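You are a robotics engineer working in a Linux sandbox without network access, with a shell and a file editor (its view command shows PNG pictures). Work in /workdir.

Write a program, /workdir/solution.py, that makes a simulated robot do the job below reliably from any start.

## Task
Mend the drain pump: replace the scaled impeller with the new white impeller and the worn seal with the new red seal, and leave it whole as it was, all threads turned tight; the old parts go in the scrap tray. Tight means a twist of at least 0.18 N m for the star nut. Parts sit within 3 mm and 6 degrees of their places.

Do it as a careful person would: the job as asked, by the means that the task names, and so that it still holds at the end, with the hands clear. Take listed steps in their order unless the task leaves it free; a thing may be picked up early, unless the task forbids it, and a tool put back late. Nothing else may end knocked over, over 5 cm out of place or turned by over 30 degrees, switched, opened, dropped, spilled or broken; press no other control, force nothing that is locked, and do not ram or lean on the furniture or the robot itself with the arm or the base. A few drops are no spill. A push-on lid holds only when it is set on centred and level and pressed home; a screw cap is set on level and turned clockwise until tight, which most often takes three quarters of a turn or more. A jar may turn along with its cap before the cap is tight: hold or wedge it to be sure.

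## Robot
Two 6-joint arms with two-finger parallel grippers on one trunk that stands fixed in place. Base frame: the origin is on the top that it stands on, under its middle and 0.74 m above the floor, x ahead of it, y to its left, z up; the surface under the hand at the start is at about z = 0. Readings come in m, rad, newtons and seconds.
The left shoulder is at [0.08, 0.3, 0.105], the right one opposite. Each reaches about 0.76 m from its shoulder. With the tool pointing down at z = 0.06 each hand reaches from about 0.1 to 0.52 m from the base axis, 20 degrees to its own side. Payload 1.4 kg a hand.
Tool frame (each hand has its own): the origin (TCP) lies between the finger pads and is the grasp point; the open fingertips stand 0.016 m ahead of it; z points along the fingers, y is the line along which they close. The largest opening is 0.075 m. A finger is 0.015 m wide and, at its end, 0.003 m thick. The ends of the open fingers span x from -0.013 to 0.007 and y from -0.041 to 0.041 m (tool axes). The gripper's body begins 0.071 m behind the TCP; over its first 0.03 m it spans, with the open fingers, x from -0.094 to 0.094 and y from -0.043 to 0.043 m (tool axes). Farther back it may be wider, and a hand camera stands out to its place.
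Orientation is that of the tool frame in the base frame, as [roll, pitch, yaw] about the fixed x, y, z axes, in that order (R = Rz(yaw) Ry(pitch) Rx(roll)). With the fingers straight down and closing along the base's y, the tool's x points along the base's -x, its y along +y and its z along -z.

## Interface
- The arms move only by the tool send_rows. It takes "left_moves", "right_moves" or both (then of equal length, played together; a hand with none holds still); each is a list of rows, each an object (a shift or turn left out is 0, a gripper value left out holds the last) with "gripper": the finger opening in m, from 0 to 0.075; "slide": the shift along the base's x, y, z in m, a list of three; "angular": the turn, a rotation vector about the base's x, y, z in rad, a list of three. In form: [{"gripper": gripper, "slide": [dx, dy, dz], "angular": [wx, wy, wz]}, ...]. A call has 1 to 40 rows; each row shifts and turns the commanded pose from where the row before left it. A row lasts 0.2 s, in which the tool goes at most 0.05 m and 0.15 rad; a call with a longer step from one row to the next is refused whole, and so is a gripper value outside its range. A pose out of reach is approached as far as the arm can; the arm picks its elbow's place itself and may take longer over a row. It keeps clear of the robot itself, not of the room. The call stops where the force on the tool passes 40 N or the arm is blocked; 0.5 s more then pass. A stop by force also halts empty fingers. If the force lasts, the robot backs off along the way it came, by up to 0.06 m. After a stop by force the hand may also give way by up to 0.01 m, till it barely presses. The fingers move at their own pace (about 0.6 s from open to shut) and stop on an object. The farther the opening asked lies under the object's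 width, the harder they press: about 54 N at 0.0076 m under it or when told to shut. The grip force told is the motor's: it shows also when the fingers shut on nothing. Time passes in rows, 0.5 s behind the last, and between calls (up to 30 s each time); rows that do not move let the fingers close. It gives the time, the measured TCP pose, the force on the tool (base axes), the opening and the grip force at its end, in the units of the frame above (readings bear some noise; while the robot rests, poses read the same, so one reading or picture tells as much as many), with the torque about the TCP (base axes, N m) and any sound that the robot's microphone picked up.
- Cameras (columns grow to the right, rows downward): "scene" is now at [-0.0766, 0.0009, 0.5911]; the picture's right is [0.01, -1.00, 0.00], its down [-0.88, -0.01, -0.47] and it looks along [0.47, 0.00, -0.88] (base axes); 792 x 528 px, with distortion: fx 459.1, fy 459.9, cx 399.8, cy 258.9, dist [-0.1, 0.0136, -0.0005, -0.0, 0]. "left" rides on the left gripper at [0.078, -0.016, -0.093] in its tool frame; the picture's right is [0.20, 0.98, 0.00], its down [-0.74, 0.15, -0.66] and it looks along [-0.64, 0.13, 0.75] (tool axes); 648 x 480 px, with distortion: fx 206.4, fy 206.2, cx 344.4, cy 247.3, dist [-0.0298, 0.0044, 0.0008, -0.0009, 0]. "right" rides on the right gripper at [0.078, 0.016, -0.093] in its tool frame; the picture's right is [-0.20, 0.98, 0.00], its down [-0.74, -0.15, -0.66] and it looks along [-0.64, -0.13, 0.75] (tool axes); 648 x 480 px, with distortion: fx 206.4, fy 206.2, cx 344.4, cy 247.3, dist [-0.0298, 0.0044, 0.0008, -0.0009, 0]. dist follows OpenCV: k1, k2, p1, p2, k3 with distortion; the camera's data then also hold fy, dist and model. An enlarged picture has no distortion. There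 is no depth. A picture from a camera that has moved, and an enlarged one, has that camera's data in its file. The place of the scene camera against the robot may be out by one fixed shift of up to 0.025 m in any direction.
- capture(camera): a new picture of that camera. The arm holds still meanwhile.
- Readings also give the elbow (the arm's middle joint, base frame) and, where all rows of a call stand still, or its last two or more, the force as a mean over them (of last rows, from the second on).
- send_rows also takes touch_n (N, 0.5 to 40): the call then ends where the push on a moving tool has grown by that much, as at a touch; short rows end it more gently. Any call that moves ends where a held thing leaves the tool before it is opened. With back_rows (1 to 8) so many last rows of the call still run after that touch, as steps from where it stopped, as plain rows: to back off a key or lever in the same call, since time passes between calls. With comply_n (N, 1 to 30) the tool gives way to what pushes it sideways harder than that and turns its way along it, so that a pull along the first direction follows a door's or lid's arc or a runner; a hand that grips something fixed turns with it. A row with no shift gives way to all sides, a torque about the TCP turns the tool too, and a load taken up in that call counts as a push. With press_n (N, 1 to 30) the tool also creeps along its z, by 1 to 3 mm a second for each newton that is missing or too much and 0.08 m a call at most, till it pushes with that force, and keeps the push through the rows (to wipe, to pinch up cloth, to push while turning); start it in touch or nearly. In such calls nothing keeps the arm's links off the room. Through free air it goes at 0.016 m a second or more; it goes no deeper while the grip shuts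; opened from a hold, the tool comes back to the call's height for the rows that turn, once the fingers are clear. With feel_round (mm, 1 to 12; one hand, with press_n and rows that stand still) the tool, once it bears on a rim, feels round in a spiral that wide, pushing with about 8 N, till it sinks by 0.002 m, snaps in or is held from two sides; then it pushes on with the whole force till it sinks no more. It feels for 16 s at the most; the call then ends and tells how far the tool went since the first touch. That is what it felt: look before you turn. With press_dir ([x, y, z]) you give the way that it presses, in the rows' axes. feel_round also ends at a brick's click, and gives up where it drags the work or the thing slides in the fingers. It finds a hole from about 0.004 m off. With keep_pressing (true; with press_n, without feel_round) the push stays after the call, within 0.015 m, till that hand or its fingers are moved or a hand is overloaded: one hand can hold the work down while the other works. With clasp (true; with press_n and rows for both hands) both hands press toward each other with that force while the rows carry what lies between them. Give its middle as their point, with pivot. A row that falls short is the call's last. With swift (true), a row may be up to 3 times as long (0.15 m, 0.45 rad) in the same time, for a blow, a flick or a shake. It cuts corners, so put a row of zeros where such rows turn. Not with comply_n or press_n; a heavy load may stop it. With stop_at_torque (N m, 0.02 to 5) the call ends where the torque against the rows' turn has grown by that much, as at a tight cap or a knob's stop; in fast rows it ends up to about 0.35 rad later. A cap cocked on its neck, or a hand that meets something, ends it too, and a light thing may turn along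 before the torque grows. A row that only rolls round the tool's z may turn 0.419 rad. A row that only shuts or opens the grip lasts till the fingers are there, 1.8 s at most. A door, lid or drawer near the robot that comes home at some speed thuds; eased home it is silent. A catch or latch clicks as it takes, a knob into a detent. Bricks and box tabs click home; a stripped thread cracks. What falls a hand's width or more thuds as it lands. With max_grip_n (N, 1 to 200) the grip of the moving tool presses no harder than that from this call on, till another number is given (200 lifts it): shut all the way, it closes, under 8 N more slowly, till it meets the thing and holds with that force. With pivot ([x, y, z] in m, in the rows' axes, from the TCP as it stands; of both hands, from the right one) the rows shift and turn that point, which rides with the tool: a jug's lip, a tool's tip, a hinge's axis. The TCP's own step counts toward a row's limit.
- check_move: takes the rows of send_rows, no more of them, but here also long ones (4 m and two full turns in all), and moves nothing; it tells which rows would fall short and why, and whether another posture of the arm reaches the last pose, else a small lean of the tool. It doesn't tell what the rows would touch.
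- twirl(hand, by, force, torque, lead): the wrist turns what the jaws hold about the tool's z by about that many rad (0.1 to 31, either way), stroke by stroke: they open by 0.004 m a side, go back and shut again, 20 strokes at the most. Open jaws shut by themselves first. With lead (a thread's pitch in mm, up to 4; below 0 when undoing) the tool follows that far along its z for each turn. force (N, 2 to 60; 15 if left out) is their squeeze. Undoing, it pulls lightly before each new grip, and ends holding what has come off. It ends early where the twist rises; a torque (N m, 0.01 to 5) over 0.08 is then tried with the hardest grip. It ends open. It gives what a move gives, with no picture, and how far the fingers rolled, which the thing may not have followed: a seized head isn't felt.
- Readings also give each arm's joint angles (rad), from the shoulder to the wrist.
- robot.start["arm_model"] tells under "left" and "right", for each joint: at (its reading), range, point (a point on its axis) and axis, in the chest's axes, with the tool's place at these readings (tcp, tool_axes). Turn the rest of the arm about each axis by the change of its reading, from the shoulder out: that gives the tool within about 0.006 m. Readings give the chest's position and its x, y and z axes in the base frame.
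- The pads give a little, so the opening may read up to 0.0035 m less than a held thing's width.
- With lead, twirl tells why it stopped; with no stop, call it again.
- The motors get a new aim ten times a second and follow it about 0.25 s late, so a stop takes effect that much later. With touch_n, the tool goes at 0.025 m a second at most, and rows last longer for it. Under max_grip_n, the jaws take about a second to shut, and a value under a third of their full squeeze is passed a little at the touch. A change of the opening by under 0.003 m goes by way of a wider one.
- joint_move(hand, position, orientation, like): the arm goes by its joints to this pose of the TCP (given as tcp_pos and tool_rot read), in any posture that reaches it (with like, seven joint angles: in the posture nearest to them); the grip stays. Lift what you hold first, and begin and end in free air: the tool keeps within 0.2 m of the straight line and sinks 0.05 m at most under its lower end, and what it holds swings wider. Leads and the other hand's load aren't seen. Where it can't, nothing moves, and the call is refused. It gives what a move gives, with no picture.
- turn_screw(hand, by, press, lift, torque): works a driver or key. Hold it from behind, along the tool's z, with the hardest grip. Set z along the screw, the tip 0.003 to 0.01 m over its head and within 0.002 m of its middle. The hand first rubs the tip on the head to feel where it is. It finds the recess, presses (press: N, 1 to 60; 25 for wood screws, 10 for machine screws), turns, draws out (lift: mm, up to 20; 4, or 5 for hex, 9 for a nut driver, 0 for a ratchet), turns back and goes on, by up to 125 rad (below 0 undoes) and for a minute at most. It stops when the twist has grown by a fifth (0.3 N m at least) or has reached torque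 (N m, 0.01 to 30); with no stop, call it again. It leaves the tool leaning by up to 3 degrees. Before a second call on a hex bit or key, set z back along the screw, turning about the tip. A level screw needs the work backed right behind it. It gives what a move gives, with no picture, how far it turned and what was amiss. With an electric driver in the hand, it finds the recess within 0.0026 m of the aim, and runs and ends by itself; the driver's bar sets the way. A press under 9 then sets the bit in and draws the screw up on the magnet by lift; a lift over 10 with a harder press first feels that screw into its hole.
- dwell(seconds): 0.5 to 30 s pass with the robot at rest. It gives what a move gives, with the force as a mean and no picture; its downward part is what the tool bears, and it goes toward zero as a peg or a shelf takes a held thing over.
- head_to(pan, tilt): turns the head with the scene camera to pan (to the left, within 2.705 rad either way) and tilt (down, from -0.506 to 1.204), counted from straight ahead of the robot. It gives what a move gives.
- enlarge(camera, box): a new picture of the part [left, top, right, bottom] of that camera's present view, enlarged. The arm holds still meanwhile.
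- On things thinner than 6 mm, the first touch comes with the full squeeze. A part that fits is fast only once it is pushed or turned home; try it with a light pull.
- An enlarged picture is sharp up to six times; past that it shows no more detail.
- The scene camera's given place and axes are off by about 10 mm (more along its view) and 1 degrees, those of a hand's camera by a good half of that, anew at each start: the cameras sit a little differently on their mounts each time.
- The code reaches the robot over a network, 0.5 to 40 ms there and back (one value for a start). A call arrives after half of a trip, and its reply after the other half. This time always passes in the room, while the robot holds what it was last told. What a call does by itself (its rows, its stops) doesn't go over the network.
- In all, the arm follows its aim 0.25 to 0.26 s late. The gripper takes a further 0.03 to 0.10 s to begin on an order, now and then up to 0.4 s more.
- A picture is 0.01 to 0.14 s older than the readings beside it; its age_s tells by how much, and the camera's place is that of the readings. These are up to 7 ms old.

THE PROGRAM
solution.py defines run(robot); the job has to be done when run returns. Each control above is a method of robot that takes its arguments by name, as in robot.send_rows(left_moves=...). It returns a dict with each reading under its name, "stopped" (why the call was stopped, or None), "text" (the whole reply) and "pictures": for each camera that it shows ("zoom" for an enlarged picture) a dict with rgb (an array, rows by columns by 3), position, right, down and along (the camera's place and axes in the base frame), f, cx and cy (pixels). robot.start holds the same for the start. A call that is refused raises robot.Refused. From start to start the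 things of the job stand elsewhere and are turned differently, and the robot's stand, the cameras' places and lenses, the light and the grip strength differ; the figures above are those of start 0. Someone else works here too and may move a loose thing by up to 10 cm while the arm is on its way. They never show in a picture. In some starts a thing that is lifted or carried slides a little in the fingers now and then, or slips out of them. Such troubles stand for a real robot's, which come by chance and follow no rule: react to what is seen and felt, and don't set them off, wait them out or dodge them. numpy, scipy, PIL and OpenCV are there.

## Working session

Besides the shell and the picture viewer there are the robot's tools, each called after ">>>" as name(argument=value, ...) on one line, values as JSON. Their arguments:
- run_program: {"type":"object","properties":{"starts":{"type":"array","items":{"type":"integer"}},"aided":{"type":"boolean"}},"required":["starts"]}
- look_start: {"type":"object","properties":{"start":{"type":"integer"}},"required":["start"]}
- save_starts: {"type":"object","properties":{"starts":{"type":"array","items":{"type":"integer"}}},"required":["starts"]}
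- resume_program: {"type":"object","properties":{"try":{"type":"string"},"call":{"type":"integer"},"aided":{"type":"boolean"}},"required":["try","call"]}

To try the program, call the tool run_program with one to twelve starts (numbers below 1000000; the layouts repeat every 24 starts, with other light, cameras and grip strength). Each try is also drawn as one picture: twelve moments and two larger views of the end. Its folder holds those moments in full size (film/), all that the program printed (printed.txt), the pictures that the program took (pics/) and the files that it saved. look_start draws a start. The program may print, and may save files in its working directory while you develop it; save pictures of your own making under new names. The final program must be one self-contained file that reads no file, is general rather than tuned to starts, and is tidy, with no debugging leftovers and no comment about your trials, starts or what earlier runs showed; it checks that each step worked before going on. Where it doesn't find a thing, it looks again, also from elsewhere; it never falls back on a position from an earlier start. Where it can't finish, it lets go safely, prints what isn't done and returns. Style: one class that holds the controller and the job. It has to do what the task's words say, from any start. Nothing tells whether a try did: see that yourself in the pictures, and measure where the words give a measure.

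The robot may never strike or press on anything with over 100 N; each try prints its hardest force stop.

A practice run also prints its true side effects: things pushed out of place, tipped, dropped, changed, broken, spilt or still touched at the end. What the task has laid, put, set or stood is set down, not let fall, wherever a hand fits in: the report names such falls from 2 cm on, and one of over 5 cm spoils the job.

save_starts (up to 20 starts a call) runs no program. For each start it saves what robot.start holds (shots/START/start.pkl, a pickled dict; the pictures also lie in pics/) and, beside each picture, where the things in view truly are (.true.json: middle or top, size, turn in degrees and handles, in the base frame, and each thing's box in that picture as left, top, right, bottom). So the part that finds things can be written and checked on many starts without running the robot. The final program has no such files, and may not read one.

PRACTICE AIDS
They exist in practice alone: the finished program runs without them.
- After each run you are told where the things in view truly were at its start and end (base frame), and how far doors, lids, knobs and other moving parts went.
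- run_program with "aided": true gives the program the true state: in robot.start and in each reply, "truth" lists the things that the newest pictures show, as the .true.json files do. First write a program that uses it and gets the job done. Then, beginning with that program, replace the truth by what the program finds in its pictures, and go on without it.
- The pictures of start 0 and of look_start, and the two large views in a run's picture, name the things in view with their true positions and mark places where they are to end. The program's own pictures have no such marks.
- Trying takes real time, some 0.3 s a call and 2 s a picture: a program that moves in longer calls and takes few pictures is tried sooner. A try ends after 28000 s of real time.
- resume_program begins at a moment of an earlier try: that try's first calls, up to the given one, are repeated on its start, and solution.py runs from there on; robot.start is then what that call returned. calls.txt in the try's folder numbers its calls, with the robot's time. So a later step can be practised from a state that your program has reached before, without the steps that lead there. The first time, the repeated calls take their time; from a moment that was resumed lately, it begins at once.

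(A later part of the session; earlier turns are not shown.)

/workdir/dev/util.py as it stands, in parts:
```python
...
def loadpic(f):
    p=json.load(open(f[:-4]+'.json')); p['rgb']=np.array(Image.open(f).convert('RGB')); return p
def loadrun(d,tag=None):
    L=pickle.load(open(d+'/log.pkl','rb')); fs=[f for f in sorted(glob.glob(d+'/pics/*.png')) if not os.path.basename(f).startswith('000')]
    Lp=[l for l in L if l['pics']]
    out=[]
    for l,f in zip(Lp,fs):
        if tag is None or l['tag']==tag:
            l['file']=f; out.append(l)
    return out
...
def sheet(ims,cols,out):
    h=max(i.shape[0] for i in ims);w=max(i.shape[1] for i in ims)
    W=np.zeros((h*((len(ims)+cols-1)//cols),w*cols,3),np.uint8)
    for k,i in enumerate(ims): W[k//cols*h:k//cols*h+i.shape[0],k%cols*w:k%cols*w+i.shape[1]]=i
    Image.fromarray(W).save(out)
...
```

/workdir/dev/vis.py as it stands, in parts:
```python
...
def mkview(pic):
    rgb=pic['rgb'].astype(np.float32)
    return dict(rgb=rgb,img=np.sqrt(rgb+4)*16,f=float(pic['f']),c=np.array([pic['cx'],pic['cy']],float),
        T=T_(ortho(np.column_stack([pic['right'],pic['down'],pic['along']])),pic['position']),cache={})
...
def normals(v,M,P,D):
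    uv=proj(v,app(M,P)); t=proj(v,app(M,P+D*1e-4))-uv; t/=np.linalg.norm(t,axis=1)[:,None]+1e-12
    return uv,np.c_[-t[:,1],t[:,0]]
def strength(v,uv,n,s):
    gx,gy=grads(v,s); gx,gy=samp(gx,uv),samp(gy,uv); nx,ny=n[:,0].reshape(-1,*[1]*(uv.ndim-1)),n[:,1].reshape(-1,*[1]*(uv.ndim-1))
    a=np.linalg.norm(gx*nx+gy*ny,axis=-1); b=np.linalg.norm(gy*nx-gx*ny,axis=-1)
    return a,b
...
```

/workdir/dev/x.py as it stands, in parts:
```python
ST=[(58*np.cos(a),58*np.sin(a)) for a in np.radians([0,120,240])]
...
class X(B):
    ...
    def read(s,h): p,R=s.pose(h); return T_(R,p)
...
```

```bash
cd /workdir; cat dev/base.py dev/x.py dev/e3.py dev/e4.py dev/util.py dev/m5.py dev/sh.py dev/o.sh
```

```text
import pickle
class B:
    def __init__(s,robot):
        s.r=robot; s.last=robot.start; s.log=[]; s.kin={h:Kin(robot.start,h) for h in('left','right')} if 'arm_model' in robot.start else None
        s.cmd={h:s.pose(h) for h in('left','right')}
    def pose(s,h): return np.array(s.last[h+'_tcp_pos']),rpy(s.last[h+'_tool_rot'])
    def q(s,h): return np.array(s.last[h+'_joint angles'])[[0,1,3,4,5,6]]
    def call(s,name,tag='',**k):
        r=getattr(s.r,name)(**k)
        if 'left_tcp_pos' in r or 'right_tcp_pos' in r: s.last={**s.last,**r}
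        s.log.append(dict(name=name,tag=tag,k=k,r={a:b for a,b in r.items()if a!='pictures'},pics={c:{a:b for a,b in p.items() if a!='rgb'} for c,p in r.get('pictures',{}).items()},state={a:b for a,b in s.last.items() if a not in('pictures','text','truth','arm_model')},cmd=dict(s.cmd)))
        return r
    def save(s): pickle.dump(s.log,open('log.pkl','wb'))
    def go(s,h,p,R,step=.03,rest=0,grip=None,**k):
        p0,R0=s.cmd[h]; d=np.array(p)-p0; w=logr(R@R0.T)
        n=int(max(1,np.ceil(np.linalg.norm(d)/step),np.ceil(np.linalg.norm(w)/.12)))
        rows=[dict(slide=(d/n).tolist(),angular=(w/n).tolist()) for _ in range(n)]+[dict(slide=[0,0,0]) for _ in range(rest)]
        if grip is not None: rows[0]['gripper']=grip
        s.cmd[h]=(np.array(p,float),R)
        r=s.call('send_rows',**{h+'_moves':rows},**k)
        return r
    def show(s,h,t=''):
        p,R=s.pose(h); pc,Rc=s.cmd[h]
        print(t,'t=%.1f'%s.last['clock'],'p',np.round(p*1e3,1),'err',np.round((p-pc)*1e3,1),np.round(np.degrees(logr(R@Rc.T)),2),'F',s.last[h+'_ft_force'],'M',s.last[h+'_moment'],'w',s.last[h+'_gripper_width'],s.last['stopped'])
ST=[(58*np.cos(a),58*np.sin(a)) for a in np.radians([0,120,240])]
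def base_model():
    E=[];c=[(-89.6,-84.65),(79.8,-84.65),(79.8,84.65),(-89.6,84.65)]
    for i in range(4): E.append(('line',30,(*c[i],11.9),(*c[(i+1)%4],11.9)))
    for x in (-81,71):
        for y in (-76,76): E.append(('circle',16,x,y,13.2,5.05))
    S=[('tube',0,0,10,60,0,27),('box',(-52,-16,10),(-44,16,80),0),('box',(-15,-32,10),(50,32,45),0)]
    for x,y in ST:
        E.append(('limb',14,x,y,14,80,4.85)); S+=[('tube',x,y,0,88,0,4.85),('tube',x,y,84,88,0,9)]
    return dict(edges=E,solids=S)
def star(x,y,z,r,a,n=48,ph=np.pi/6):
    t=np.arange(n)*2*np.pi/n; r=r+a*np.cos(6*(t-ph)); return ('loop',0,np.c_[x+r*np.cos(t),y+r*np.sin(t),z+0*t])
def pump_model(on):
    m=base_model(); E,S=m['edges'],m['solids']
    if 'housing' in on:
        E+=[('circle',48,0,0,122,13.87),('far',24,0,0,120.1,18.08)]; S+=[('tube',0,0,88,120.1,0,18),('tube',0,0,61,88,0,28.5),('box',(-65,-9,62),(0,9,82),0)]
    if 'ring' in on:
        E+=[('circle',48,0,0,106.3,24.6)]; S+=[('tube',0,0,88,106.3,0,24.6)]
        for a in np.radians([0,120,240]):
            for s in(1,-1): E.append(('line',10,rv([0,0,a])@[26,s*7,91.5],rv([0,0,a])@[48,s*7,91.5]))
            S.append(('box',(0,-7,88),(66,7,91.5),a))
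    for i,(x,y) in enumerate(ST):
        if 'nut%d'%i in on: S+=[('tube',x,y,92,104,0,7),('tube',x,y,104,118,0,13)]
    return dict(edges=E,solids=S)
class X(B):
    def setup(s,y0):
        s.Tp=T_(None,(.185,y0,0)); s.dq={h:np.zeros(6) for h in('left','right')}; s.HE={}; s.on={'housing','ring','nut0','nut1','nut2'}; s.out=open('out.txt','w'); s.seen=set()
    def say(s,*a): print(*a,file=s.out,flush=True)
    def base(s,h): return np.array([.06,.3 if h=='left' else -.3])
    def conv(s,h,T,sg):
        k=s.kin[h]; q,_=k.ik(T[:3,3],T[:3,:3],s.q(h)); p,R=k.fk(q+sg*s.dq[h]); return T_(R,p)
    def read(s,h): p,R=s.pose(h); return T_(R,p)
    def tool(s,h): return s.conv(h,s.read(h),1)
    def aim(s,h): return s.conv(h,T_(s.cmd[h][1],s.cmd[h][0]),1)
    def at(s,h,p,roll=0,tilt=0,yaw=None):
        p=np.array(p,float); az=np.arctan2(*(p[:2]-s.base(h))[::-1])
        if yaw is not None: roll=yaw-az
        return T_(rv([0,0,az])@rv([0,-tilt,0])@rv([0,0,roll])@DOWN,p)
    def mv(s,h,T,sync=True,**k):
        C=s.conv(h,T,-1); r=s.go(h,C[:3,3],C[:3,:3],**k)
        p,R=s.pose(h)
        if r['stopped'] or 'out of reach' in r['text']: s.say('!!',r['stopped'],r['text'].split('\n')[-1]); s.cmd[h]=(p,R)
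        elif sync and np.linalg.norm(p-s.cmd[h][0])>.004: s.say('resync',(p-s.cmd[h][0])*1e3); s.cmd[h]=(p,R)
        return r
    def w(s,h): return s.last[h+'_gripper_width']*1e3
    def grip(s,h,w,**k): return s.call('send_rows',**{h+'_moves':[dict(gripper=w)]},**k)
    def shot(s,h,box,tag): return mkview(s.call('enlarge',tag=tag,camera=h,box=box)['pictures']['zoom'])
    def calib(s,h):
        v=s.shot(h,[170,170,540,444],'finger'); s.HE[h],q=hand_eye(v,inv(v['T'])@s.read(h),s.w(h),h); s.say('handeye',q)
    def look(s,h,box=[140,0,540,296],tag='pump',held=()):
        v=s.shot(h,box,tag); m=pump_model(s.on); HE=s.HE[h]
        M=HE@inv(s.tool(h))@s.Tp; oth=[(finger_solids(s.w(h)),HE)]+[(sol,HE@G) for sol,G in held]
        if h in s.seen: c=[M]+search(v,m,M,oth,[(0,0,0,0,0,0)],12,2,2.)
        else: c=search(v,m,M,oth,[(0,0,z,0,0,a) for z in(-.008,0,.008) for a in np.arange(-.12,.13,.04)],57,3,2.5,5)
        M,q,_=max([refine(v,m,M1,oth,reaches=(8,6,4,3,2,2)) for M1 in c],key=lambda c:c[1])
        Tt=s.Tp@inv(M)@HE; k=s.kin[h]; Tr=s.read(h); old=s.tool(h)
        dq=k.ik(Tt[:3,3],Tt[:3,:3],s.q(h))[0]-k.ik(Tr[:3,3],Tr[:3,:3],s.q(h))[0]
        if q>.5: s.dq[h]=dq if h not in s.seen else .6*s.dq[h]+.4*dq; s.seen.add(h)
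        s.log[-1].update(M=M,HE=HE,on=set(s.on),Tp=s.Tp,q=q)
        s.say(tag,'q%.2f'%q,'tcp',(Tt[:3,3]-s.Tp[:3,3])*1e3,'tilt',np.degrees(Tt[:2,2]),'pred',(old[:3,3]-Tt[:3,3])*1e3,'aim',(s.aim(h)[:3,3]-Tt[:3,3])*1e3,'w%.1f'%s.w(h),'F',s.last[h+'_ft_force'])
        return Tt
    def fine(s,h,T,n=4,tol=.0004,**k):
        for i in range(n):
            Tt=s.look(h,**k); e=T[:3,3]-Tt[:3,3]; w=logr(T[:3,:3]@Tt[:3,:3].T)
            if np.linalg.norm(e)<tol and np.linalg.norm(w)<.008: break
            A=s.aim(h); s.mv(h,T_(rv(w)@A[:3,:3],A[:3,3]+e),sync=False)
    def tell(s,h,r,t=''):
        s.say(t,'t%.1f'%s.last['clock'],r['stopped'],'|',[l for l in r['text'].split('\n') if l.split(':')[0] not in s.r.start and 'joints allow' not in l],'tcp',(s.tool(h)[:3,3]-s.Tp[:3,3])*1e3,'F',s.last[h+'_ft_force'],'M',s.last[h+'_moment'],'w%.1f'%s.w(h),s.last[h+'_gripper_force'])
    def begin(s,h):
        p0,R0=s.pose(h); sg=1 if h=='left' else -1
        s.go(h,[p0[0]-.03,p0[1],.165],rv([0,-.15,0])@DOWN); s.go(h,[.27,.3*sg,.165],rv([0,-.15,0])@DOWN); s.calib(h)
        c=s.Tp[:2,3]; u=c-s.base(h); u/=np.linalg.norm(u)
        s.mv(h,s.at(h,[*(c-.04*u),.17],tilt=.15)); s.look(h); s.look(h)
np.set_printoptions(suppress=True,precision=1,linewidth=200)
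import time
def _path(s,h,Ts,grips=None,conv=True,**k):
    rows=[];p0,R0=s.cmd[h]
    for i,T in enumerate(Ts):
        C=s.conv(h,T,-1) if conv else T
        rows.append(dict(slide=(C[:3,3]-p0).tolist(),angular=logr(C[:3,:3]@R0.T).tolist())); p0,R0=C[:3,3],C[:3,:3]
        if grips and i in grips: rows[-1]['gripper']=grips[i]
    s.cmd[h]=(p0,R0); r=s.call('send_rows',**{h+'_moves':rows},**k)
    if r['stopped'] or 'out of reach' in r['text']: s.say('!!',r['stopped'],r['text'].split('\n')[-1]); s.cmd[h]=s.pose(h)
    return r
X.path=_path
def _jog(s,h,dqs,**k):
    kin=s.kin[h]; p,R=s.cmd[h]; q,_=kin.ik(p,R,s.q(h))
    return s.path(h,[T_(*kin.fk(q+d)[::-1]) for d in dqs],conv=False,**k)
X.jog=_jog
def _tour(s,h,tag):
    c=s.Tp[:2,3]; u=c-s.base(h); u/=np.linalg.norm(u); n=np.array([-u[1],u[0]])
    for du,dn,z,roll,tilt in [(-.03,0,.15,0,.1),(0,0,.145,1.8,0.0),(0,0,.145,0.9,0.0),(0,0,.145,-1.0,0),(0,0,.145,-1.9,0),(-.02,0,.16,0,.4)]:
        s.mv(h,s.at(h,[*(c+du*u+dn*n),z],roll,tilt),sync=False); s.look(h,box=[215,40,465,225] if tilt<.3 else [215,110,465,295],tag=tag)
X.tour=_tour
def _keep(s,name):
    pickle.dump({k:v for k,v in s.__dict__.items() if k in('dq','HE','on','seen','cmd','Tp','last')}|{'start':{k:v for k,v in s.r.start.items() if k!='pictures'}},open(name+'.pkl','wb')); s.say('KEEP',name,len(s.log),s.last['clock'])
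X.keep=_keep
def resume(robot,f):
    d=pickle.load(open(f,'rb')); now=robot.start; print('arm_model' in now,list(now.get('pictures',{})))
    robot.start=d.pop('start'); b=X(robot); b.setup(0); b.__dict__.update(d); b.last={**b.last,**now}
    return b
def _mv(s,h,T,sync=False,**k): return _mv0(s,h,T,sync=sync,**k)
_mv0=X.mv; X.mv=_mv
def run(robot):
    b=X(robot); t0=time.time()
    try:
        T={t['name']:t for t in robot.start['truth']}
        b.setup(T['pump housing']['centre'][1]); h='left'
        mv0=b.mv; b.mv=lambda h,T,sync=False,**k: mv0(h,T,sync=False,**k)
        b.begin(h)
        Z=[300,170,420,259]; ZZ=[250,130,450,278]
        def put(p,z,w,**k):
            b.mv(h,b.at(h,[*p,.15],tilt=.1,**k)); b.mv(h,b.at(h,[*p,z+.015],**k)); b.mv(h,b.at(h,[*p,z-.003],**k),step=.004)
            b.tell(h,b.last,'down'); b.shot(h,ZZ,'put'); b.grip(h,w); b.mv(h,b.at(h,[*p,z+.04],**k),step=.01); b.shot(h,ZZ,'put'); b.mv(h,b.at(h,[*p,.16],tilt=.1,**k))
        for j,spot in ((1,(.15,.18)),(0,(.195,.18)),(2,(.24,.18))):
            n=app(b.Tp,[ST[j][0]/1e3,ST[j][1]/1e3,0]); z=.113
            b.mv(h,b.at(h,n+[0,0,.15],roll=-2.05,tilt=.1),grip=.04);b.mv(h,b.at(h,n+[0,0,.135],roll=-2.05));b.look(h)
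            b.mv(h,b.at(h,n+[0,0,z],roll=-2.05),step=.01); b.look(h)
            for i in range(13):
                b.grip(h,0,max_grip_n=25)
                N=20 if i==0 else 10
                r=b.path(h,[b.at(h,n+[0,0,z+.00067*t],roll=-2.05+4.1*t) for t in np.arange(1,N+1)/N],swift=True); z+=.00065
                if i in(0,5): b.tell(h,r,'turn%d'%i)
                if i>7:
                    z0=b.tool(h)[2,3]
                    b.tell(h,b.path(h,[b.at(h,n+[0,0,z+d],roll=2.05) for d in(.003,.006,.008)]),'pull%d'%i)
                    if b.tool(h)[2,3]-z0>.004: break
                    b.path(h,[b.at(h,n+[0,0,z],roll=2.05)])
                b.grip(h,.036)
                b.path(h,[b.at(h,n+[0,0,z],roll=2.05-4.1*t) for t in np.arange(1,11)/10],swift=True)
            b.on.discard('nut%d'%j)
            b.mv(h,b.at(h,n+[0,0,z+.02],roll=2.05),step=.005); b.shot(h,Z,'heldnut')
            b.mv(h,b.at(h,n+[0,0,.16],roll=2.05,tilt=.1)); b.mv(h,b.at(h,n+[0,0,.16],roll=0,tilt=.15));b.shot(h,Z,'heldnut')
            put(spot,.0205,.04)
        b.keep('nuts'); b.tour(h,'ring')
        c=b.Tp[:3,3]
        b.mv(h,b.at(h,c+[0,0,.145]),grip=.065); b.look(h); b.mv(h,b.at(h,c+[0,0,.111]),step=.01); b.look(h)
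        b.tell(h,b.grip(h,0,max_grip_n=25),'grip ring'); b.look(h,tag='gripring'); b.on.discard('ring')
        for z in(.12,.13,.152):
            b.tell(h,b.mv(h,b.at(h,c+[0,0,z]),step=.004),'lift'); b.look(h,tag='heldring')
        b.mv(h,b.at(h,c+[0,0,.17],tilt=.15))
        put((.32,.15),.023,.065,yaw=np.arctan2(-.3,.125))
        b.keep('ring'); b.tour(h,'housing')
        b.mv(h,b.at(h,c+[0,0,.145]),grip=.05); b.look(h); b.mv(h,b.at(h,c+[0,0,.116]),step=.01); b.look(h)
        b.tell(h,b.grip(h,0,max_grip_n=25),'grip housing'); b.look(h,tag='griphousing'); b.on.discard('housing')
        for z in(.121,.126,.131,.152):
            b.tell(h,b.mv(h,b.at(h,c+[0,0,z]),step=.004),'lift'); b.look(h,tag='heldhousing')
        b.mv(h,b.at(h,c+[0,0,.19],tilt=.25)); b.mv(h,b.at(h,[.32,.03,.19],tilt=.3))
        put((.325,.03),.055,.05,yaw=np.arctan2(-.3,.125))
        b.keep('housing'); b.tour(h,'open')
        print('real',time.time()-t0,b.last['clock'])
    finally: b.save()
def run(robot):
    b=resume(robot,'/workdir/runs/008_start0/housing.pkl'); h='left'
    try:
        c=b.Tp[:3,3]; ZZ=[250,130,450,278]
        def drop(p,z,w):
            b.mv(h,b.at(h,[*p,.16],tilt=.1)); b.mv(h,b.at(h,[*p,z+.015])); b.mv(h,b.at(h,[*p,z-.003]),step=.004)
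            b.tell(h,b.last,'down'); b.shot(h,ZZ,'put'); b.grip(h,w); b.mv(h,b.at(h,[*p,z+.04]),step=.01); b.shot(h,ZZ,'put'); b.mv(h,b.at(h,[*p,.16],tilt=.1))
        yaw=np.radians(-60)
        b.mv(h,b.at(h,c+[0,0,.145],yaw=yaw),grip=.068); b.look(h); b.mv(h,b.at(h,c+[0,0,.09],yaw=yaw),step=.01); b.look(h,tag='open')
        b.mv(h,b.at(h,c+[0,0,.0715],yaw=yaw),step=.005); b.look(h,tag='open');b.shot(h,ZZ,'put')
        b.tell(h,b.grip(h,0,max_grip_n=15),'grip seal'); b.look(h,tag='gripseal')
        for z in(.076,.081,.09,.15):
            b.tell(h,b.mv(h,b.at(h,c+[0,0,z],yaw=yaw),step=.004 if z<.1 else .015),'lift'); b.look(h,tag='heldseal')
        b.mv(h,b.at(h,c+[0,0,.17],tilt=.15)); drop((.262,.30),.02,.068)
        b.tour(h,'noseal')
        b.mv(h,b.at(h,c+[0,0,.145],yaw=yaw),grip=.025); b.look(h); b.mv(h,b.at(h,c+[0,0,.086],yaw=yaw),step=.01); b.look(h,tag='noseal');b.shot(h,ZZ,'put')
        b.tell(h,b.grip(h,0,max_grip_n=25),'grip imp'); b.look(h,tag='gripimp')
        for z in(.091,.096,.105,.115,.13,.15):
            b.tell(h,b.mv(h,b.at(h,c+[0,0,z],yaw=yaw),step=.004),'lift'); b.look(h,tag='heldimp')
        b.mv(h,b.at(h,c+[0,0,.2],tilt=.3));b.mv(h,b.at(h,[.23,.2,.2],tilt=.3)); drop((.275,.36),.064,.025)
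        b.tour(h,'bare'); b.keep('bare')
        h='right'; b.begin(h)
        for p,z in (((.315,-.257),.07),((.254,-.384),.1)):
            for roll,tilt,dz in((0,0,0),(1.5,0,0),(-1.5,0,0.02),(0,.5,0.02),(0,0,.05)):
                b.mv(h,b.at(h,[*p,.15],roll,.15)); b.mv(h,b.at(h,[*p,z+dz],roll,tilt)); b.shot(h,[250,100,450,248] if tilt==0 else [250,180,450,328],'spare')
            b.mv(h,b.at(h,[*p,.15],0,.15))
        b.keep('spare')
    finally: b.save()
import json,glob,pickle,os
import numpy as np
from PIL import Image
exec(open('/workdir/dev/kin.py').read()); exec(open('/workdir/dev/vis.py').read())
np.set_printoptions(suppress=True,precision=2,linewidth=170)
def loadpic(f):
    p=json.load(open(f[:-4]+'.json')); p['rgb']=np.array(Image.open(f).convert('RGB')); return p
def loadrun(d,tag=None):
    L=pickle.load(open(d+'/log.pkl','rb')); fs=[f for f in sorted(glob.glob(d+'/pics/*.png')) if not os.path.basename(f).startswith('000')]
    Lp=[l for l in L if l['pics']]
    out=[]
    for l,f in zip(Lp,fs):
        if tag is None or l['tag']==tag:
            l['file']=f; out.append(l)
    return out
def draw(v,items,sc=1,gain=1):
    im=cv2.resize(np.clip(v['rgb']*gain,0,255).astype(np.uint8),None,fx=sc,fy=sc,interpolation=cv2.INTER_CUBIC)
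    for it in items:
        model,M=it[:2]; others=it[2] if len(it)>2 else ()
        P,D,I,ok=visible(v,model,M,others)
        if not ok.any(): continue
        uv,n=normals(v,M,P[ok],D[ok]); off,w=seek(v,uv,n,2)
        for p,o,ww in zip(uv,off,w):
            cv2.circle(im,tuple(np.round(((p+.5)*sc-.5)*16).astype(int)),14,(0,255,0) if ww>0 and abs(o)<1.2 else (255,0,0),-1,cv2.LINE_AA,4)
    return im
def sheet(ims,cols,out):
    h=max(i.shape[0] for i in ims);w=max(i.shape[1] for i in ims)
    W=np.zeros((h*((len(ims)+cols-1)//cols),w*cols,3),np.uint8)
    for k,i in enumerate(ims): W[k//cols*h:k//cols*h+i.shape[0],k%cols*w:k%cols*w+i.shape[1]]=i
    Image.fromarray(W).save(out)
def toolT(l,h):
    s=l['state']; return T_(rpy(s[h+'_tool_rot']),s[h+'_tcp_pos'])
def bundle(obs,fn,g,names,reaches=(4,3,3,2,2),prior=3.0,sig=(.02,.02,.02,.1,.1,.1),verbose=True):
    """obs: list of dict(v,M,others[,fn,sig]); refines g[names] (mm) and the poses"""
    g=dict(g); g0=dict(g); K=len(names)
    for reach in reaches:
        A=np.eye(K)/prior**2; b=-np.array([g[n]-g0[n] for n in names])/prior**2; keep=[]; stat={}
        cache={}
        for o in obs:
            f=o.get('fn',fn)
            if f not in cache: cache[f]=(f(g),[f({**g,n:g[n]+.01}) for n in names])
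            m,ms=cache[f]
            v,M=o['v'],o['M']; P,D,I,ok=visible(v,m,M,o['others']); eye=inv(M)[:3,3]
            if ok.sum()<8: keep.append(None); continue
            dP=np.stack([(edge_points(mm['edges'],eye)[0]-P)[ok]/.01 for mm in ms],-1)
            P,D,I=P[ok],D[ok],I[ok]; uv,n=normals(v,M,P,D); off,w=seek(v,uv,n,reach); Pc=app(M,P)
            gg=v['f']/Pc[:,2:]*np.c_[n,-(n*Pc[:,:2]).sum(1)/Pc[:,2]]@M[:3,:3]
            J=np.c_[gg,np.cross(P,gg)]; Jg=np.einsum('ni,nik->nk',gg,dP); ww=w/(1+(off/(.35*reach))**2)**2
            Hpp=J.T@(J*ww[:,None])+np.diag(1/np.array(o.get('sig',sig))**2); Hpg=J.T@(Jg*ww[:,None]); bp=J.T@(ww*off)
            X=np.linalg.solve(Hpp,np.c_[Hpg,bp])
            A+=Jg.T@(Jg*ww[:,None])-Hpg.T@X[:,:K]; b+=Jg.T@(ww*off)-Hpg.T@X[:,K]; keep.append(X)
            good=(w>0)&(np.abs(off)<1.2); o['q']=good.mean()
            for i in np.unique(I): stat.setdefault((f.__name__,i,m['edges'][i][0]),[]).extend(good[I==i])
        dg=np.linalg.solve(A,b)
        for n,d in zip(names,dg): g[n]+=d
        for o,X in zip(obs,keep):
            if X is not None: o['M']=o['M']@twist(X[:,K]-X[:,:K]@dg)
    if verbose:
        print(', '.join('%s=%.2f'%(n,g[n]) for n in names)); print('q',np.round(np.percentile([o.get('q',0) for o in obs],[0,10,50,90]),2))
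        print(' '.join('%s%d:%.2f'%(k[2][:2],k[1],np.mean(x)) for k,x in stat.items()))
    return g
exec(open('/workdir/dev/util.py').read())
G0=dict(x0=-89.5,x1=79.9,y1=84.6,zp=12,sx0=-81,sx1=71,sy=76,sr=5,sz=13.3,rp=4.8,nro=17.2,nri=13.85,nz=122,nro2=18,nz2=121,cro=24.5,cz=106.5,R=58,
  nutr=12,nuta=1.2,nutz=117.5,nb=12,nba=1.2,nbz=104,br=7,aw=7,az=92)
def pump(g):
    E=[]
    c=[(g['x0'],-g['y1']),(g['x1'],-g['y1']),(g['x1'],g['y1']),(g['x0'],g['y1'])]
    for i in range(4): E.append(('line',30,(*c[i],g['zp']),(*c[(i+1)%4],g['zp'])))
    for x in (g['sx0'],g['sx1']):
        for y in (-g['sy'],g['sy']): E.append(('circle',16,x,y,g['sz'],g['sr']))
    t=np.arange(48)*2*np.pi/48
    S=[]
    for a in np.radians([0,120,240]):
        x,y=g['R']*np.cos(a),g['R']*np.sin(a)
        E.append(('limb',14,x,y,14,80,g['rp']))
        r=g['nutr']+g['nuta']*np.cos(6*(t-np.pi/6))
        E.append(('loop',0,np.c_[x+r*np.cos(t),y+r*np.sin(t),g['nutz']+0*t]))
        r=g['nb']+g['nba']*np.cos(6*(t-np.pi/6))
        E.append(('loop',0,np.c_[x+r*np.cos(t),y+r*np.sin(t),g['nbz']+0*t]))
        E.append(('limb',5,x,y,93,102,g['br']))
        for s in(1,-1): E.append(('line',10,rv([0,0,a])@[26,s*g['aw'],g['az']],rv([0,0,a])@[48,s*g['aw'],g['az']]))
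        S+=[('tube',x,y,0,88,0,g['rp']),('tube',x,y,84,92,0,9),('tube',x,y,92,104,0,6.5),('tube',x,y,104.5,g['nutz']-.5,0,11.5),('box',(0,-6,88),(58,6,91.5),a)]
    E+=[('circle',48,0,0,g['nz'],g['nro']),('circle',48,0,0,g['nz'],g['nri']),('circle',48,0,0,g['cz'],g['cro']),('far',24,0,0,g['nz2'],g['nro2'])]
    S+=[('tube',0,0,88,g['nz2'],0,g['nro2']),('tube',0,0,88,g['cz'],0,g['cro']),('tube',0,0,10,88,0,29),('box',(-65,-9,62),(0,9,82),0),('box',(-52,-16,10),(-44,16,80),0),('box',(-15,-32,10),(50,32,45),0)]
    return dict(edges=E,solids=S)
obs=[]
for d,y0 in (('runs/005_start0',0),('runs/005_start16',.05),('runs/005_start2',.15),('runs/005_start1',-.15)):
    HE={}
    for l in loadrun(d,'finger'):
        h=l['k']['camera']; w=l['state'][h+'_gripper_width']*1e3
        if w>70:
            v=mkview(loadpic(l['file'])); M,q=hand_eye(v,inv(v['T'])@toolT(l,h),w,h); HE[h]=M; print(d,h,q,inv(M)[:3,3]*1e3)
    for l in loadrun(d,'pump'):
        v=mkview(loadpic(l['file'])); h=l['k']['camera']; Tp=T_(None,(.185,y0,0))
        M=HE[h]@inv(toolT(l,h))@Tp; oth=[(finger_solids(75),HE[h])]; m=pump(G0)
        c=[refine(v,m,M1,oth,reaches=(8,6,4,3)) for M1 in search(v,m,M,oth,[(0,0,z,0,0,a) for z in(-.006,0,.006) for a in(-.045,0,.045)],30,3,2.5)]
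        M2,q,_=max(c,key=lambda c:c[1])
        obs.append(dict(v=v,M=M2,others=oth,l=l,h=h,y0=y0,HE=HE[h],d=d,q=q))
print(np.round([o['q'] for o in obs],2))
g=bundle(obs,pump,G0,[k for k in G0 if k not in('nz','sx0','sy','sx1')],reaches=(5,4,4,3,3,3,2,2,2))
pickle.dump([{k:x for k,x in o.items() if k!='v'} for o in obs],open('/tmp/obs.pkl','wb'))
import sys
exec(open('/workdir/dev/util.py').read())
d=sys.argv[1] if sys.argv[1]!='-' else sorted(glob.glob('/workdir/runs/*'))[-1]
tags=sys.argv[2].split(','); cols=int(sys.argv[3]); sc=float(sys.argv[4]); sel=eval('np.s_[%s]'%sys.argv[5]) if len(sys.argv)>5 else slice(None)
L=[l for l in loadrun(d) if l['tag'] in tags]
L=[L[i] for i in np.arange(len(L))[sel]]
ims=[]
for l in L:
    im=np.array(Image.open(l['file']).convert('RGB')); im=np.clip(255*(im/255)**.7,0,255).astype(np.uint8)
    im=cv2.resize(im,None,fx=sc,fy=sc,interpolation=cv2.INTER_AREA); cv2.putText(im,os.path.basename(l['file'])[:-9]+' '+l['tag'],(3,12),0,.45,(255,255,0)); ims.append(im)
sheet(ims,cols,'/workdir/v/a.png'); print(len(L))
D=${1:-$(ls -d /workdir/runs/* | tail -1)}
sed -e "s/None | //; s/\['left_mean[^]]*\]', 'right_mean[^]]*\]'\]//; s/\[\] //; s/  */ /g" $D/out.txt | cut -c1-170
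```

```bash
cd /workdir; python3 dev/sh.py runs/009_start0 open,noseal,bare 4 0.55 "::2"; python3 -c "
exec(open('dev/util.py').read())
for d in ('runs/008_start0','runs/009_start0'):
    print(d,[(os.path.basename(l['file'])[:3],l['tag']) for l in loadrun(d)])
"; cat shots/0/pics/*scene.true.json | head -c 5000
```

```text
8
runs/008_start0 [('003', 'finger'), ('005', 'pump'), ('006', 'pump'), ('010', 'pump'), ('012', 'pump'), ('067', 'heldnut'), ('070', 'heldnut'), ('075', 'put'), ('078', 'put'), ('083', 'pump'), ('086', 'pump'), ('138', 'heldnut'), ('142', 'heldnut'), ('146', 'put'), ('149', 'put'), ('154', 'pump'), ('156', 'pump'), ('205', 'heldnut'), ('208', 'heldnut'), ('212', 'put'), ('215', 'put'), ('219', 'ring'), ('221', 'ring'), ('223', 'ring'), ('225', 'ring'), ('227', 'ring'), ('230', 'ring'), ('232', 'pump'), ('234', 'pump'), ('236', 'gripring'), ('238', 'heldring'), ('240', 'heldring'), ('242', 'heldring'), ('247', 'put'), ('251', 'put'), ('254', 'housing'), ('256', 'housing'), ('258', 'housing'), ('260', 'housing'), ('262', 'housing'), ('265', 'housing'), ('267', 'pump'), ('269', 'pump'), ('271', 'griphousing'), ('273', 'heldhousing'), ('275', 'heldhousing'), ('277', 'heldhousing'), ('279', 'heldhousing'), ('285', 'put'), ('288', 'put'), ('292', 'open'), ('294', 'open'), ('296', 'open'), ('298', 'open'), ('300', 'open'), ('302', 'open')]
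runs/009_start0 [('293', 'pump'), ('295', 'open'), ('297', 'open'), ('298', 'put'), ('300', 'gripseal'), ('302', 'heldseal'), ('304', 'heldseal'), ('306', 'heldseal'), ('308', 'heldseal'), ('313', 'put'), ('317', 'put'), ('320', 'noseal'), ('322', 'noseal'), ('324', 'noseal'), ('326', 'noseal'), ('328', 'noseal'), ('330', 'noseal'), ('333', 'pump'), ('335', 'noseal'), ('336', 'put'), ('338', 'gripimp'), ('340', 'heldimp'), ('342', 'heldimp'), ('344', 'heldimp'), ('346', 'heldimp'), ('348', 'heldimp'), ('350', 'heldimp'), ('356', 'put'), ('360', 'put'), ('363', 'bare'), ('365', 'bare'), ('367', 'bare'), ('369', 'bare'), ('371', 'bare'), ('373', 'bare'), ('376', 'finger'), ('379', 'pump'), ('380', 'pump'), ('383', 'spare'), ('386', 'spare'), ('389', 'spare'), ('392', 'spare'), ('395', 'spare'), ('400', 'spare'), ('403', 'spare'), ('406', 'spare'), ('409', 'spare'), ('412', 'spare')]
{"time_s": 0.0, "things": [{"name": "white impeller", "centre": [0.254, -0.384, 0.027], "size": [0.038, 0.038, 0.054], "yaw": 33.0, "tilt": 0, "foot_top_z": [0.0, 0.054], "box": [674, 246, 705, 275]}, {"name": "red seal", "centre": [0.315, -0.257, 0.021], "size": [0.057, 0.057, 0.005], "yaw": -66.0, "tilt": 0, "foot_top_z": [0.018, 0.023], "box": [579, 210, 616, 242]}, {"name": "pump housing", "centre": [0.167, 0.0, 0.091], "size": [0.057, 0.094, 0.061], "yaw": -90.0, "tilt": 0, "foot_top_z": [0.061, 0.122], "box": [410, 254, 456, 337]}, {"name": "clamp ring", "centre": [0.2, 0.0, 0.097], "size": [0.12, 0.107, 0.018], "yaw": -90.0, "tilt": 0, "foot_top_z": [0.088, 0.106], "box": [385, 237, 481, 310]}, {"name": "star nut", "centre": [0.243, 0.0, 0.105], "size": [0.026, 0.026, 0.026], "yaw": -90.0, "tilt": 0, "foot_top_z": [0.092, 0.118], "box": [422, 219, 445, 243]}, {"name": "star nut", "centre":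 [0.156, 0.05, 0.105], "size": [0.026, 0.026, 0.026], "yaw": -90.0, "tilt": 0, "foot_top_z": [0.092, 0.118], "box": [379, 280, 404, 305]}, {"name": "star nut", "centre": [0.156, -0.05, 0.105], "size": [0.026, 0.026, 0.026], "yaw": -90.0, "tilt": 0, "foot_top_z": [0.092, 0.118], "box": [464, 282, 489, 307]}, {"name": "worn seal", "centre": [0.185, 0.0, 0.058], "size": [0.057, 0.057, 0.005], "yaw": -90.0, "tilt": 0, "foot_top_z": [0.056, 0.061], "box": [411, 296, 451, 310]}, {"name": "scrap", "top": [0.262, 0.326, 0.004], "size": [0.164, 0.114], "yaw": -112.0}, {"name": "scrap tray", "centre": [0.262, 0.326, 0.015], "size": [0.17, 0.12, 0.03], "yaw": -112.0, "tilt": 0, "foot_top_z": [0.0, 0.03], "box": [144, 197, 280, 305]}, {"name": "spares block", "centre": [0.302, -0.228, 0.011], "size": [0.14, 0.07, 0.022], "yaw": -66.0, "tilt": 0, "foot_top_z": [0.0, 0.022], "box": [526, 206, 626, 274]}, {"name": "bench meter", "centre": [0.49, -0.46, 0.045], "size": [0.22, 0.259, 0.09], "yaw": -90.0, "tilt": 0, "foot_top_z": [0.0, 0.09], "box": [617, 61, 762, 208]}, {"name": "second bench meter range knob", "centre": [0.363, -0.521, 0.05], "handles": [[0.364, -0.521, 0.05]], "moves": "turns", "axis": [1.0, 0.0, 0.0], "pivot": [0.374, -0.521, 0.05], "now": 0.0, "shut_open": [0.0, 180.0]}, {"name": "pump leaflet", "centre": [0.486, 0.123, 0.133], "size": [0.42, 0.193, 0.265], "yaw": -83.0, "tilt": 0, "foot_top_z": [0.0, 0.265], "box": [193, -29, 499, 198]}]}
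```

View /workdir/v/a.png

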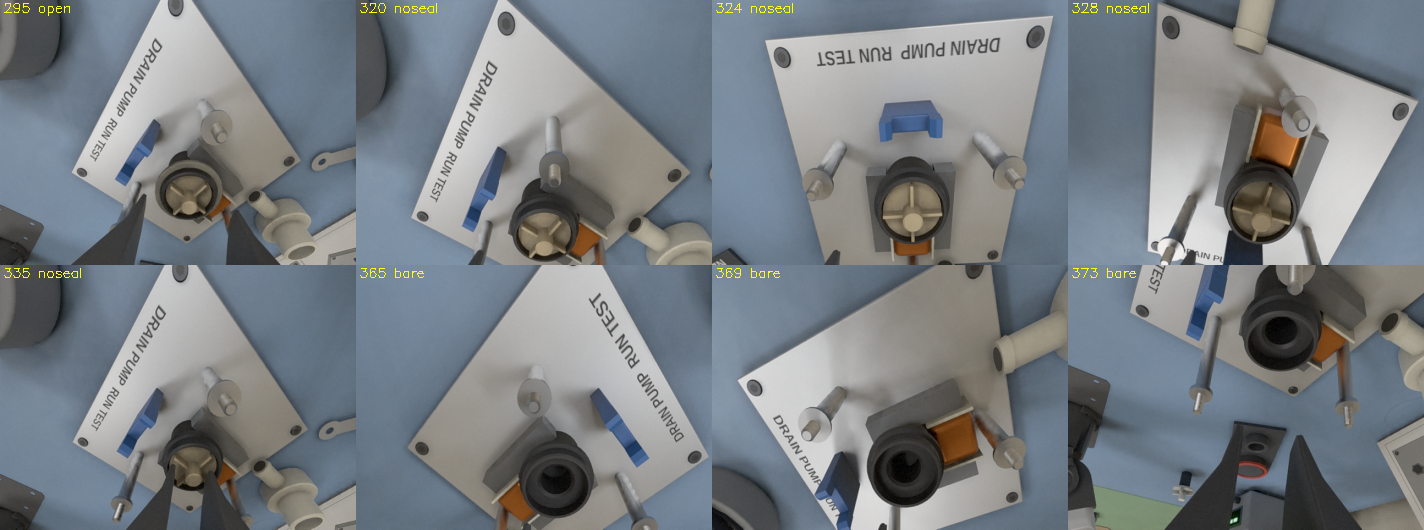

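View /workdir/start0/pics/000_scene.png

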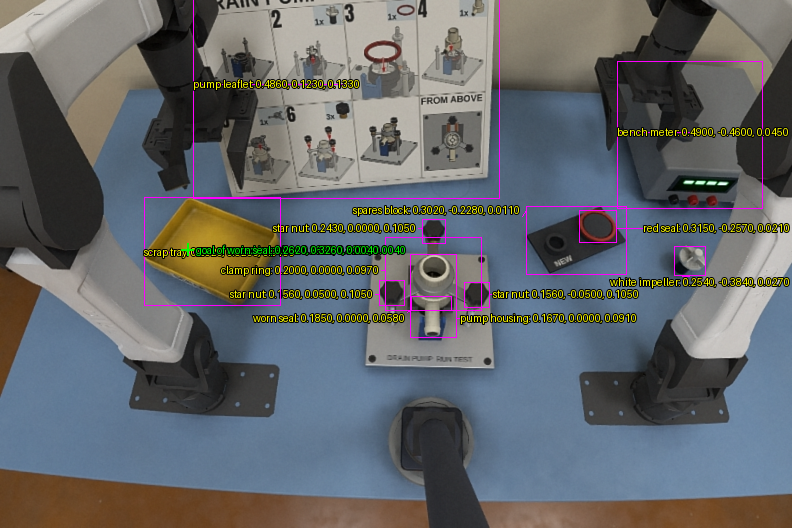

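```bash
cd /workdir; python3 dev/sh.py runs/009_start0 noseal,bare 2 1.1 "[2,4,8,12]"; cp v/a.png v/b.png; python3 dev/sh.py runs/009_start0 spare 3 0.75 "[0,1,3,5,6,7,8,9,4]"
```

```text
4
9
```

View /workdir/v/b.png

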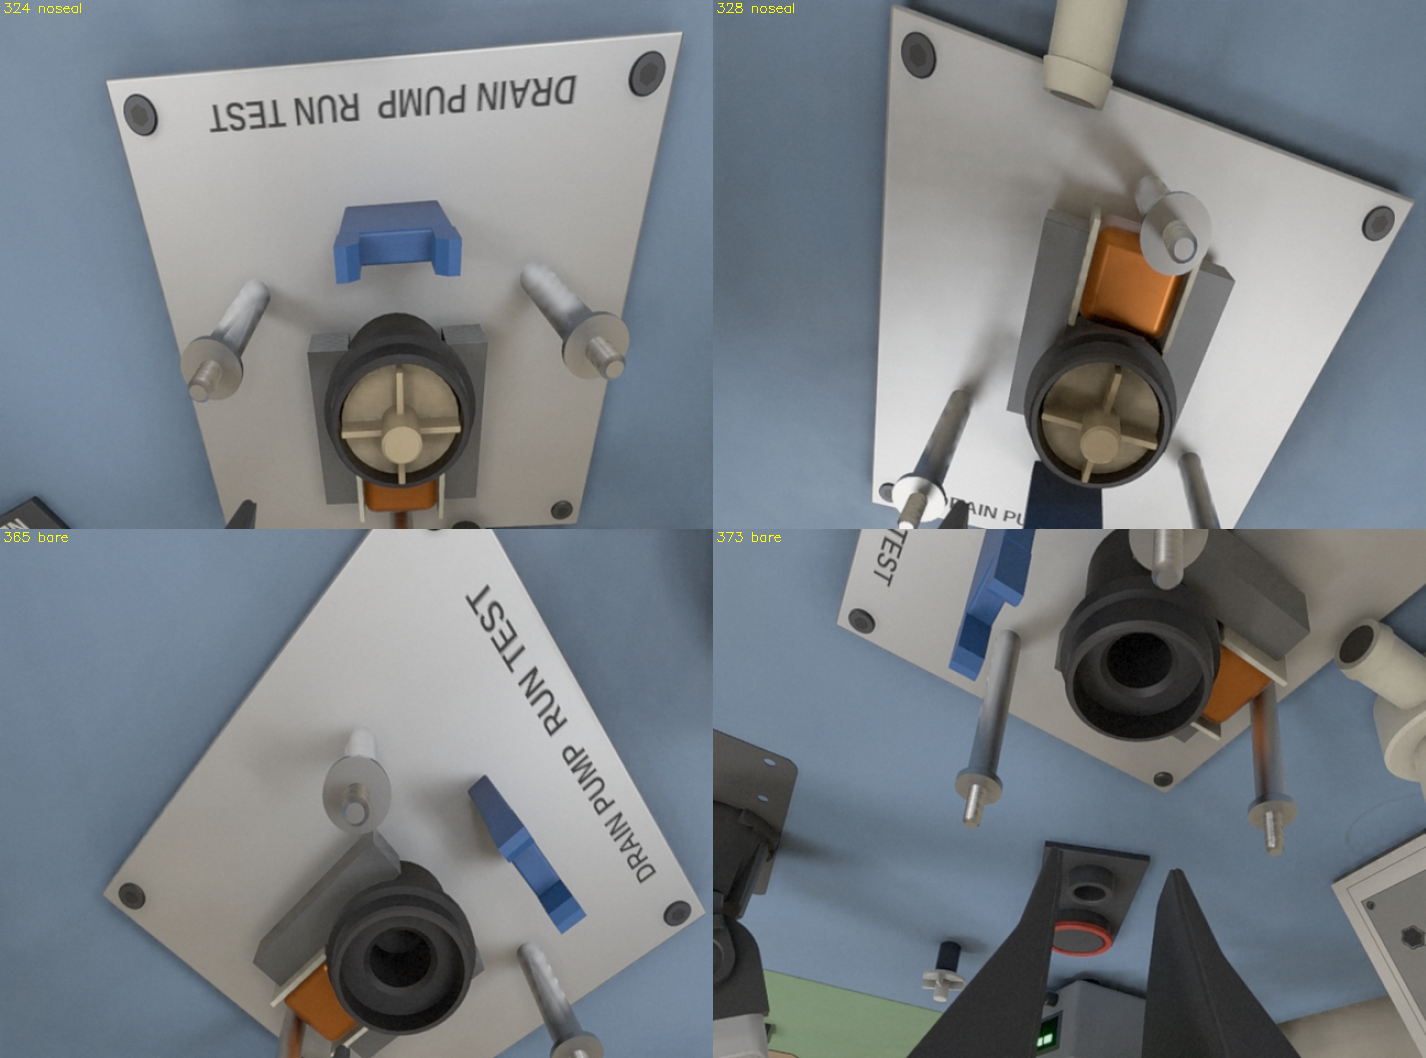

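View /workdir/v/a.png

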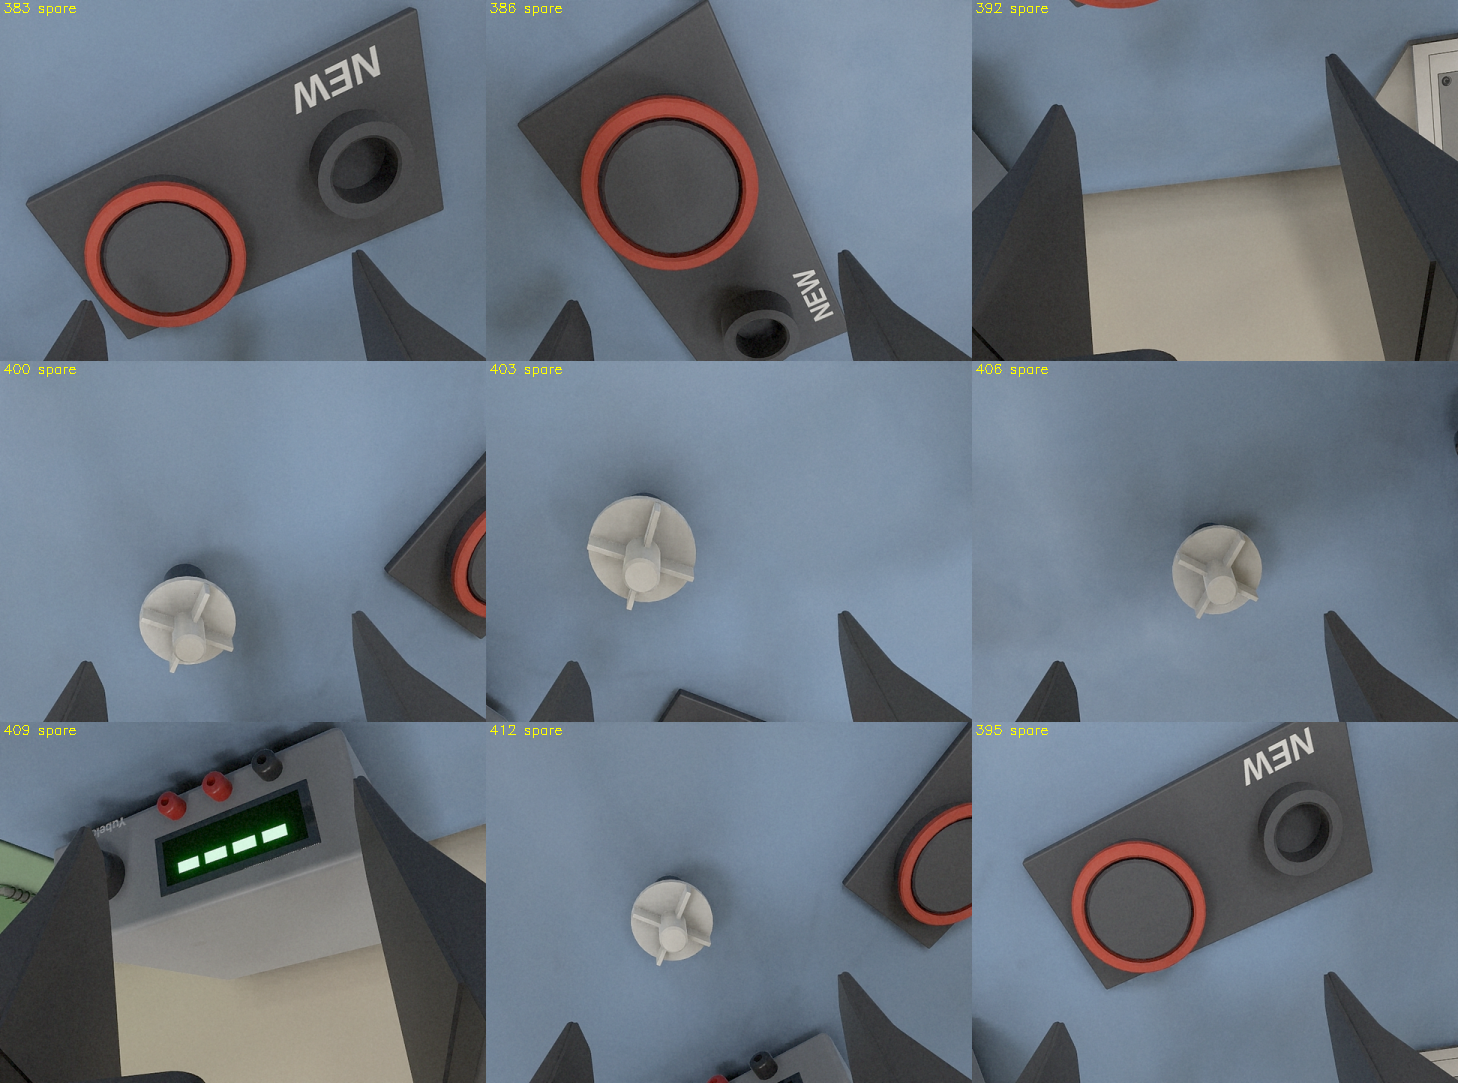

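```bash
cd /workdir; cat > dev/hough.py <<'E'
exec(open('/workdir/dev/util.py').read()); exec(open('/workdir/dev/x.py').read().split('class X')[0])
def hough(obs,axes,rs,zs,n=48,arc=None):
    S=np.zeros((len(zs),len(rs)));N=S.copy()
    t=np.arange(n)*2*np.pi/n; c,s=np.cos(t),np.sin(t)
    Z,R=np.meshgrid(zs,rs,indexing='ij')
    for o in obs:
        v,M=o['v'],o['M']
        for x,y in axes:
            P=np.stack([x+R[...,None]*c,y+R[...,None]*s,Z[...,None]+0*c],-1).reshape(-1,3)*1e-3
            D=np.tile(np.c_[-s,c,0*s],(Z.size,1))
            uv,nn=normals(v,M,P,D); h,w=v['img'].shape[:2]
            ok=((uv>3)&(uv<[w-4,h-4])).all(1)
            a=np.zeros(len(P))
            for i in range(0,len(P),30000):
                aa,bb=strength(v,uv[i:i+30000,None],nn[i:i+30000],1.); a[i:i+30000]=np.maximum(aa-1.5*bb,0)[:,0]
            a=a/(a+1.5)
            S+=(a*ok).reshape(*Z.shape,n).sum(-1); N+=ok.reshape(*Z.shape,n).sum(-1)
    return S/np.maximum(N,1)
def peaks(S,rs,zs,k=10):
    from scipy.ndimage import maximum_filter
    m=(S==maximum_filter(S,(15,7))); ij=np.argwhere(m); ij=ij[np.argsort(-S[m])][:k]
    print(' | '.join('r%.2f z%.2f %.2f'%(rs[j],zs[i],S[i,j]) for i,j in ij))
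def himg(S,rs,zs,sc=4):
    im=cv2.applyColorMap(np.uint8(255*S[::-1]/S.max()),cv2.COLORMAP_INFERNO)[...,::-1]; im=cv2.resize(im,None,fx=sc,fy=sc,interpolation=cv2.INTER_NEAREST).copy()
    for j,r in enumerate(rs):
        if abs(r/5-round(r/5))<1e-3: cv2.putText(im,'|%d'%round(r),(j*sc,12),0,.4,(0,255,0))
    for i,z in enumerate(zs[::-1]):
        if abs(z/5-round(z/5))<1e-3: cv2.putText(im,'_%d'%round(z),(0,i*sc),0,.4,(0,255,0))
    return im
def O(d,*tags): return [dict(v=mkview(loadpic(l['file'])),M=l.get('M'),l=l) for l in loadrun('/workdir/runs/'+d) if l['tag'] in tags]
E
cat > /tmp/h1.py <<'E'
exec(open('/workdir/dev/hough.py').read())
ims=[]
bare=O('009_start0','bare'); nos=O('009_start0','noseal'); op=O('008_start0','open'); hs=O('008_start0','housing'); rg=O('008_start0','ring')
print([round(o['l']['q'],2) for o in bare+nos+op+hs+rg])
for obs,axes,rs,zs in [(bare,[(0,0)],np.arange(5,32,.25),np.arange(35,70,.25)),(op,[(0,0)],np.arange(3,32,.25),np.arange(50,85,.25)),(bare+nos+op,ST,np.arange(1,12,.25),np.arange(75,110,.25)),(hs,[(0,0)],np.arange(10,32,.25),np.arange(58,125,.25)),(rg,ST,np.arange(1,12,.25),np.arange(75,110,.25))]:
    S=hough(obs,axes,rs,zs); peaks(S,rs,zs); ims.append(himg(S,rs,zs,3))
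sheet(ims,5,'/workdir/v/a.png')
E
python3 /tmp/h1.py
```

```text
[0.88, 0.91, 0.97, 0.85, 0.9, 0.92, 0.88, 0.93, 0.96, 0.86, 0.91, 0.91, 0.9, 0.89, 0.94, 0.94, 0.83, 0.91, 0.93, 0.88, 0.95, 0.98, 0.87, 0.96, 0.91, 0.85, 0.9, 0.93, 0.85, 0.88, 0.88]
r20.25 z67.50 0.87 | r10.75 z54.00 0.83 | r12.50 z56.75 0.78 | r22.75 z66.50 0.76 | r21.75 z65.00 0.76 | r25.75 z57.50 0.69 | r24.50 z62.25 0.69 | r19.75 z57.75 0.62 | r22.00 z53.50 0.59 | r25.00 z49.00 0.56
r24.50 z62.75 0.90 | r6.00 z79.50 0.86 | r28.50 z60.75 0.86 | r20.50 z67.50 0.82 | r19.00 z63.75 0.78 | r23.25 z66.75 0.78 | r22.50 z57.25 0.66 | r25.75 z51.00 0.57 | r19.75 z54.75 0.51 | r25.75 z75.75 0.40
r8.00 z88.75 0.69 | r2.00 z103.75 0.68 | r3.00 z88.75 0.37 | r1.25 z79.25 0.21 | r5.00 z78.50 0.20 | r4.00 z75.50 0.20 | r6.25 z109.25 0.11 | r11.00 z75.25 0.11 | r10.75 z109.75 0.10 | r9.50 z103.50 0.09
r14.00 z122.00 0.95 | r18.00 z120.25 0.80 | r28.50 z86.25 0.74 | r16.25 z122.00 0.63 | r28.50 z60.50 0.45 | r18.25 z88.75 0.44 | r15.50 z81.75 0.33 | r23.75 z97.75 0.28 | r25.50 z76.50 0.28 | r18.50 z112.50 0.26
r1.75 z102.75 0.62 | r4.00 z92.00 0.59 | r10.00 z92.00 0.57 | r3.75 z75.00 0.25 | r7.00 z83.25 0.23 | r1.00 z109.25 0.22 | r1.75 z81.50 0.22 | r1.00 z96.25 0.22 | r1.00 z75.00 0.18 | r5.75 z108.00 0.15
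```

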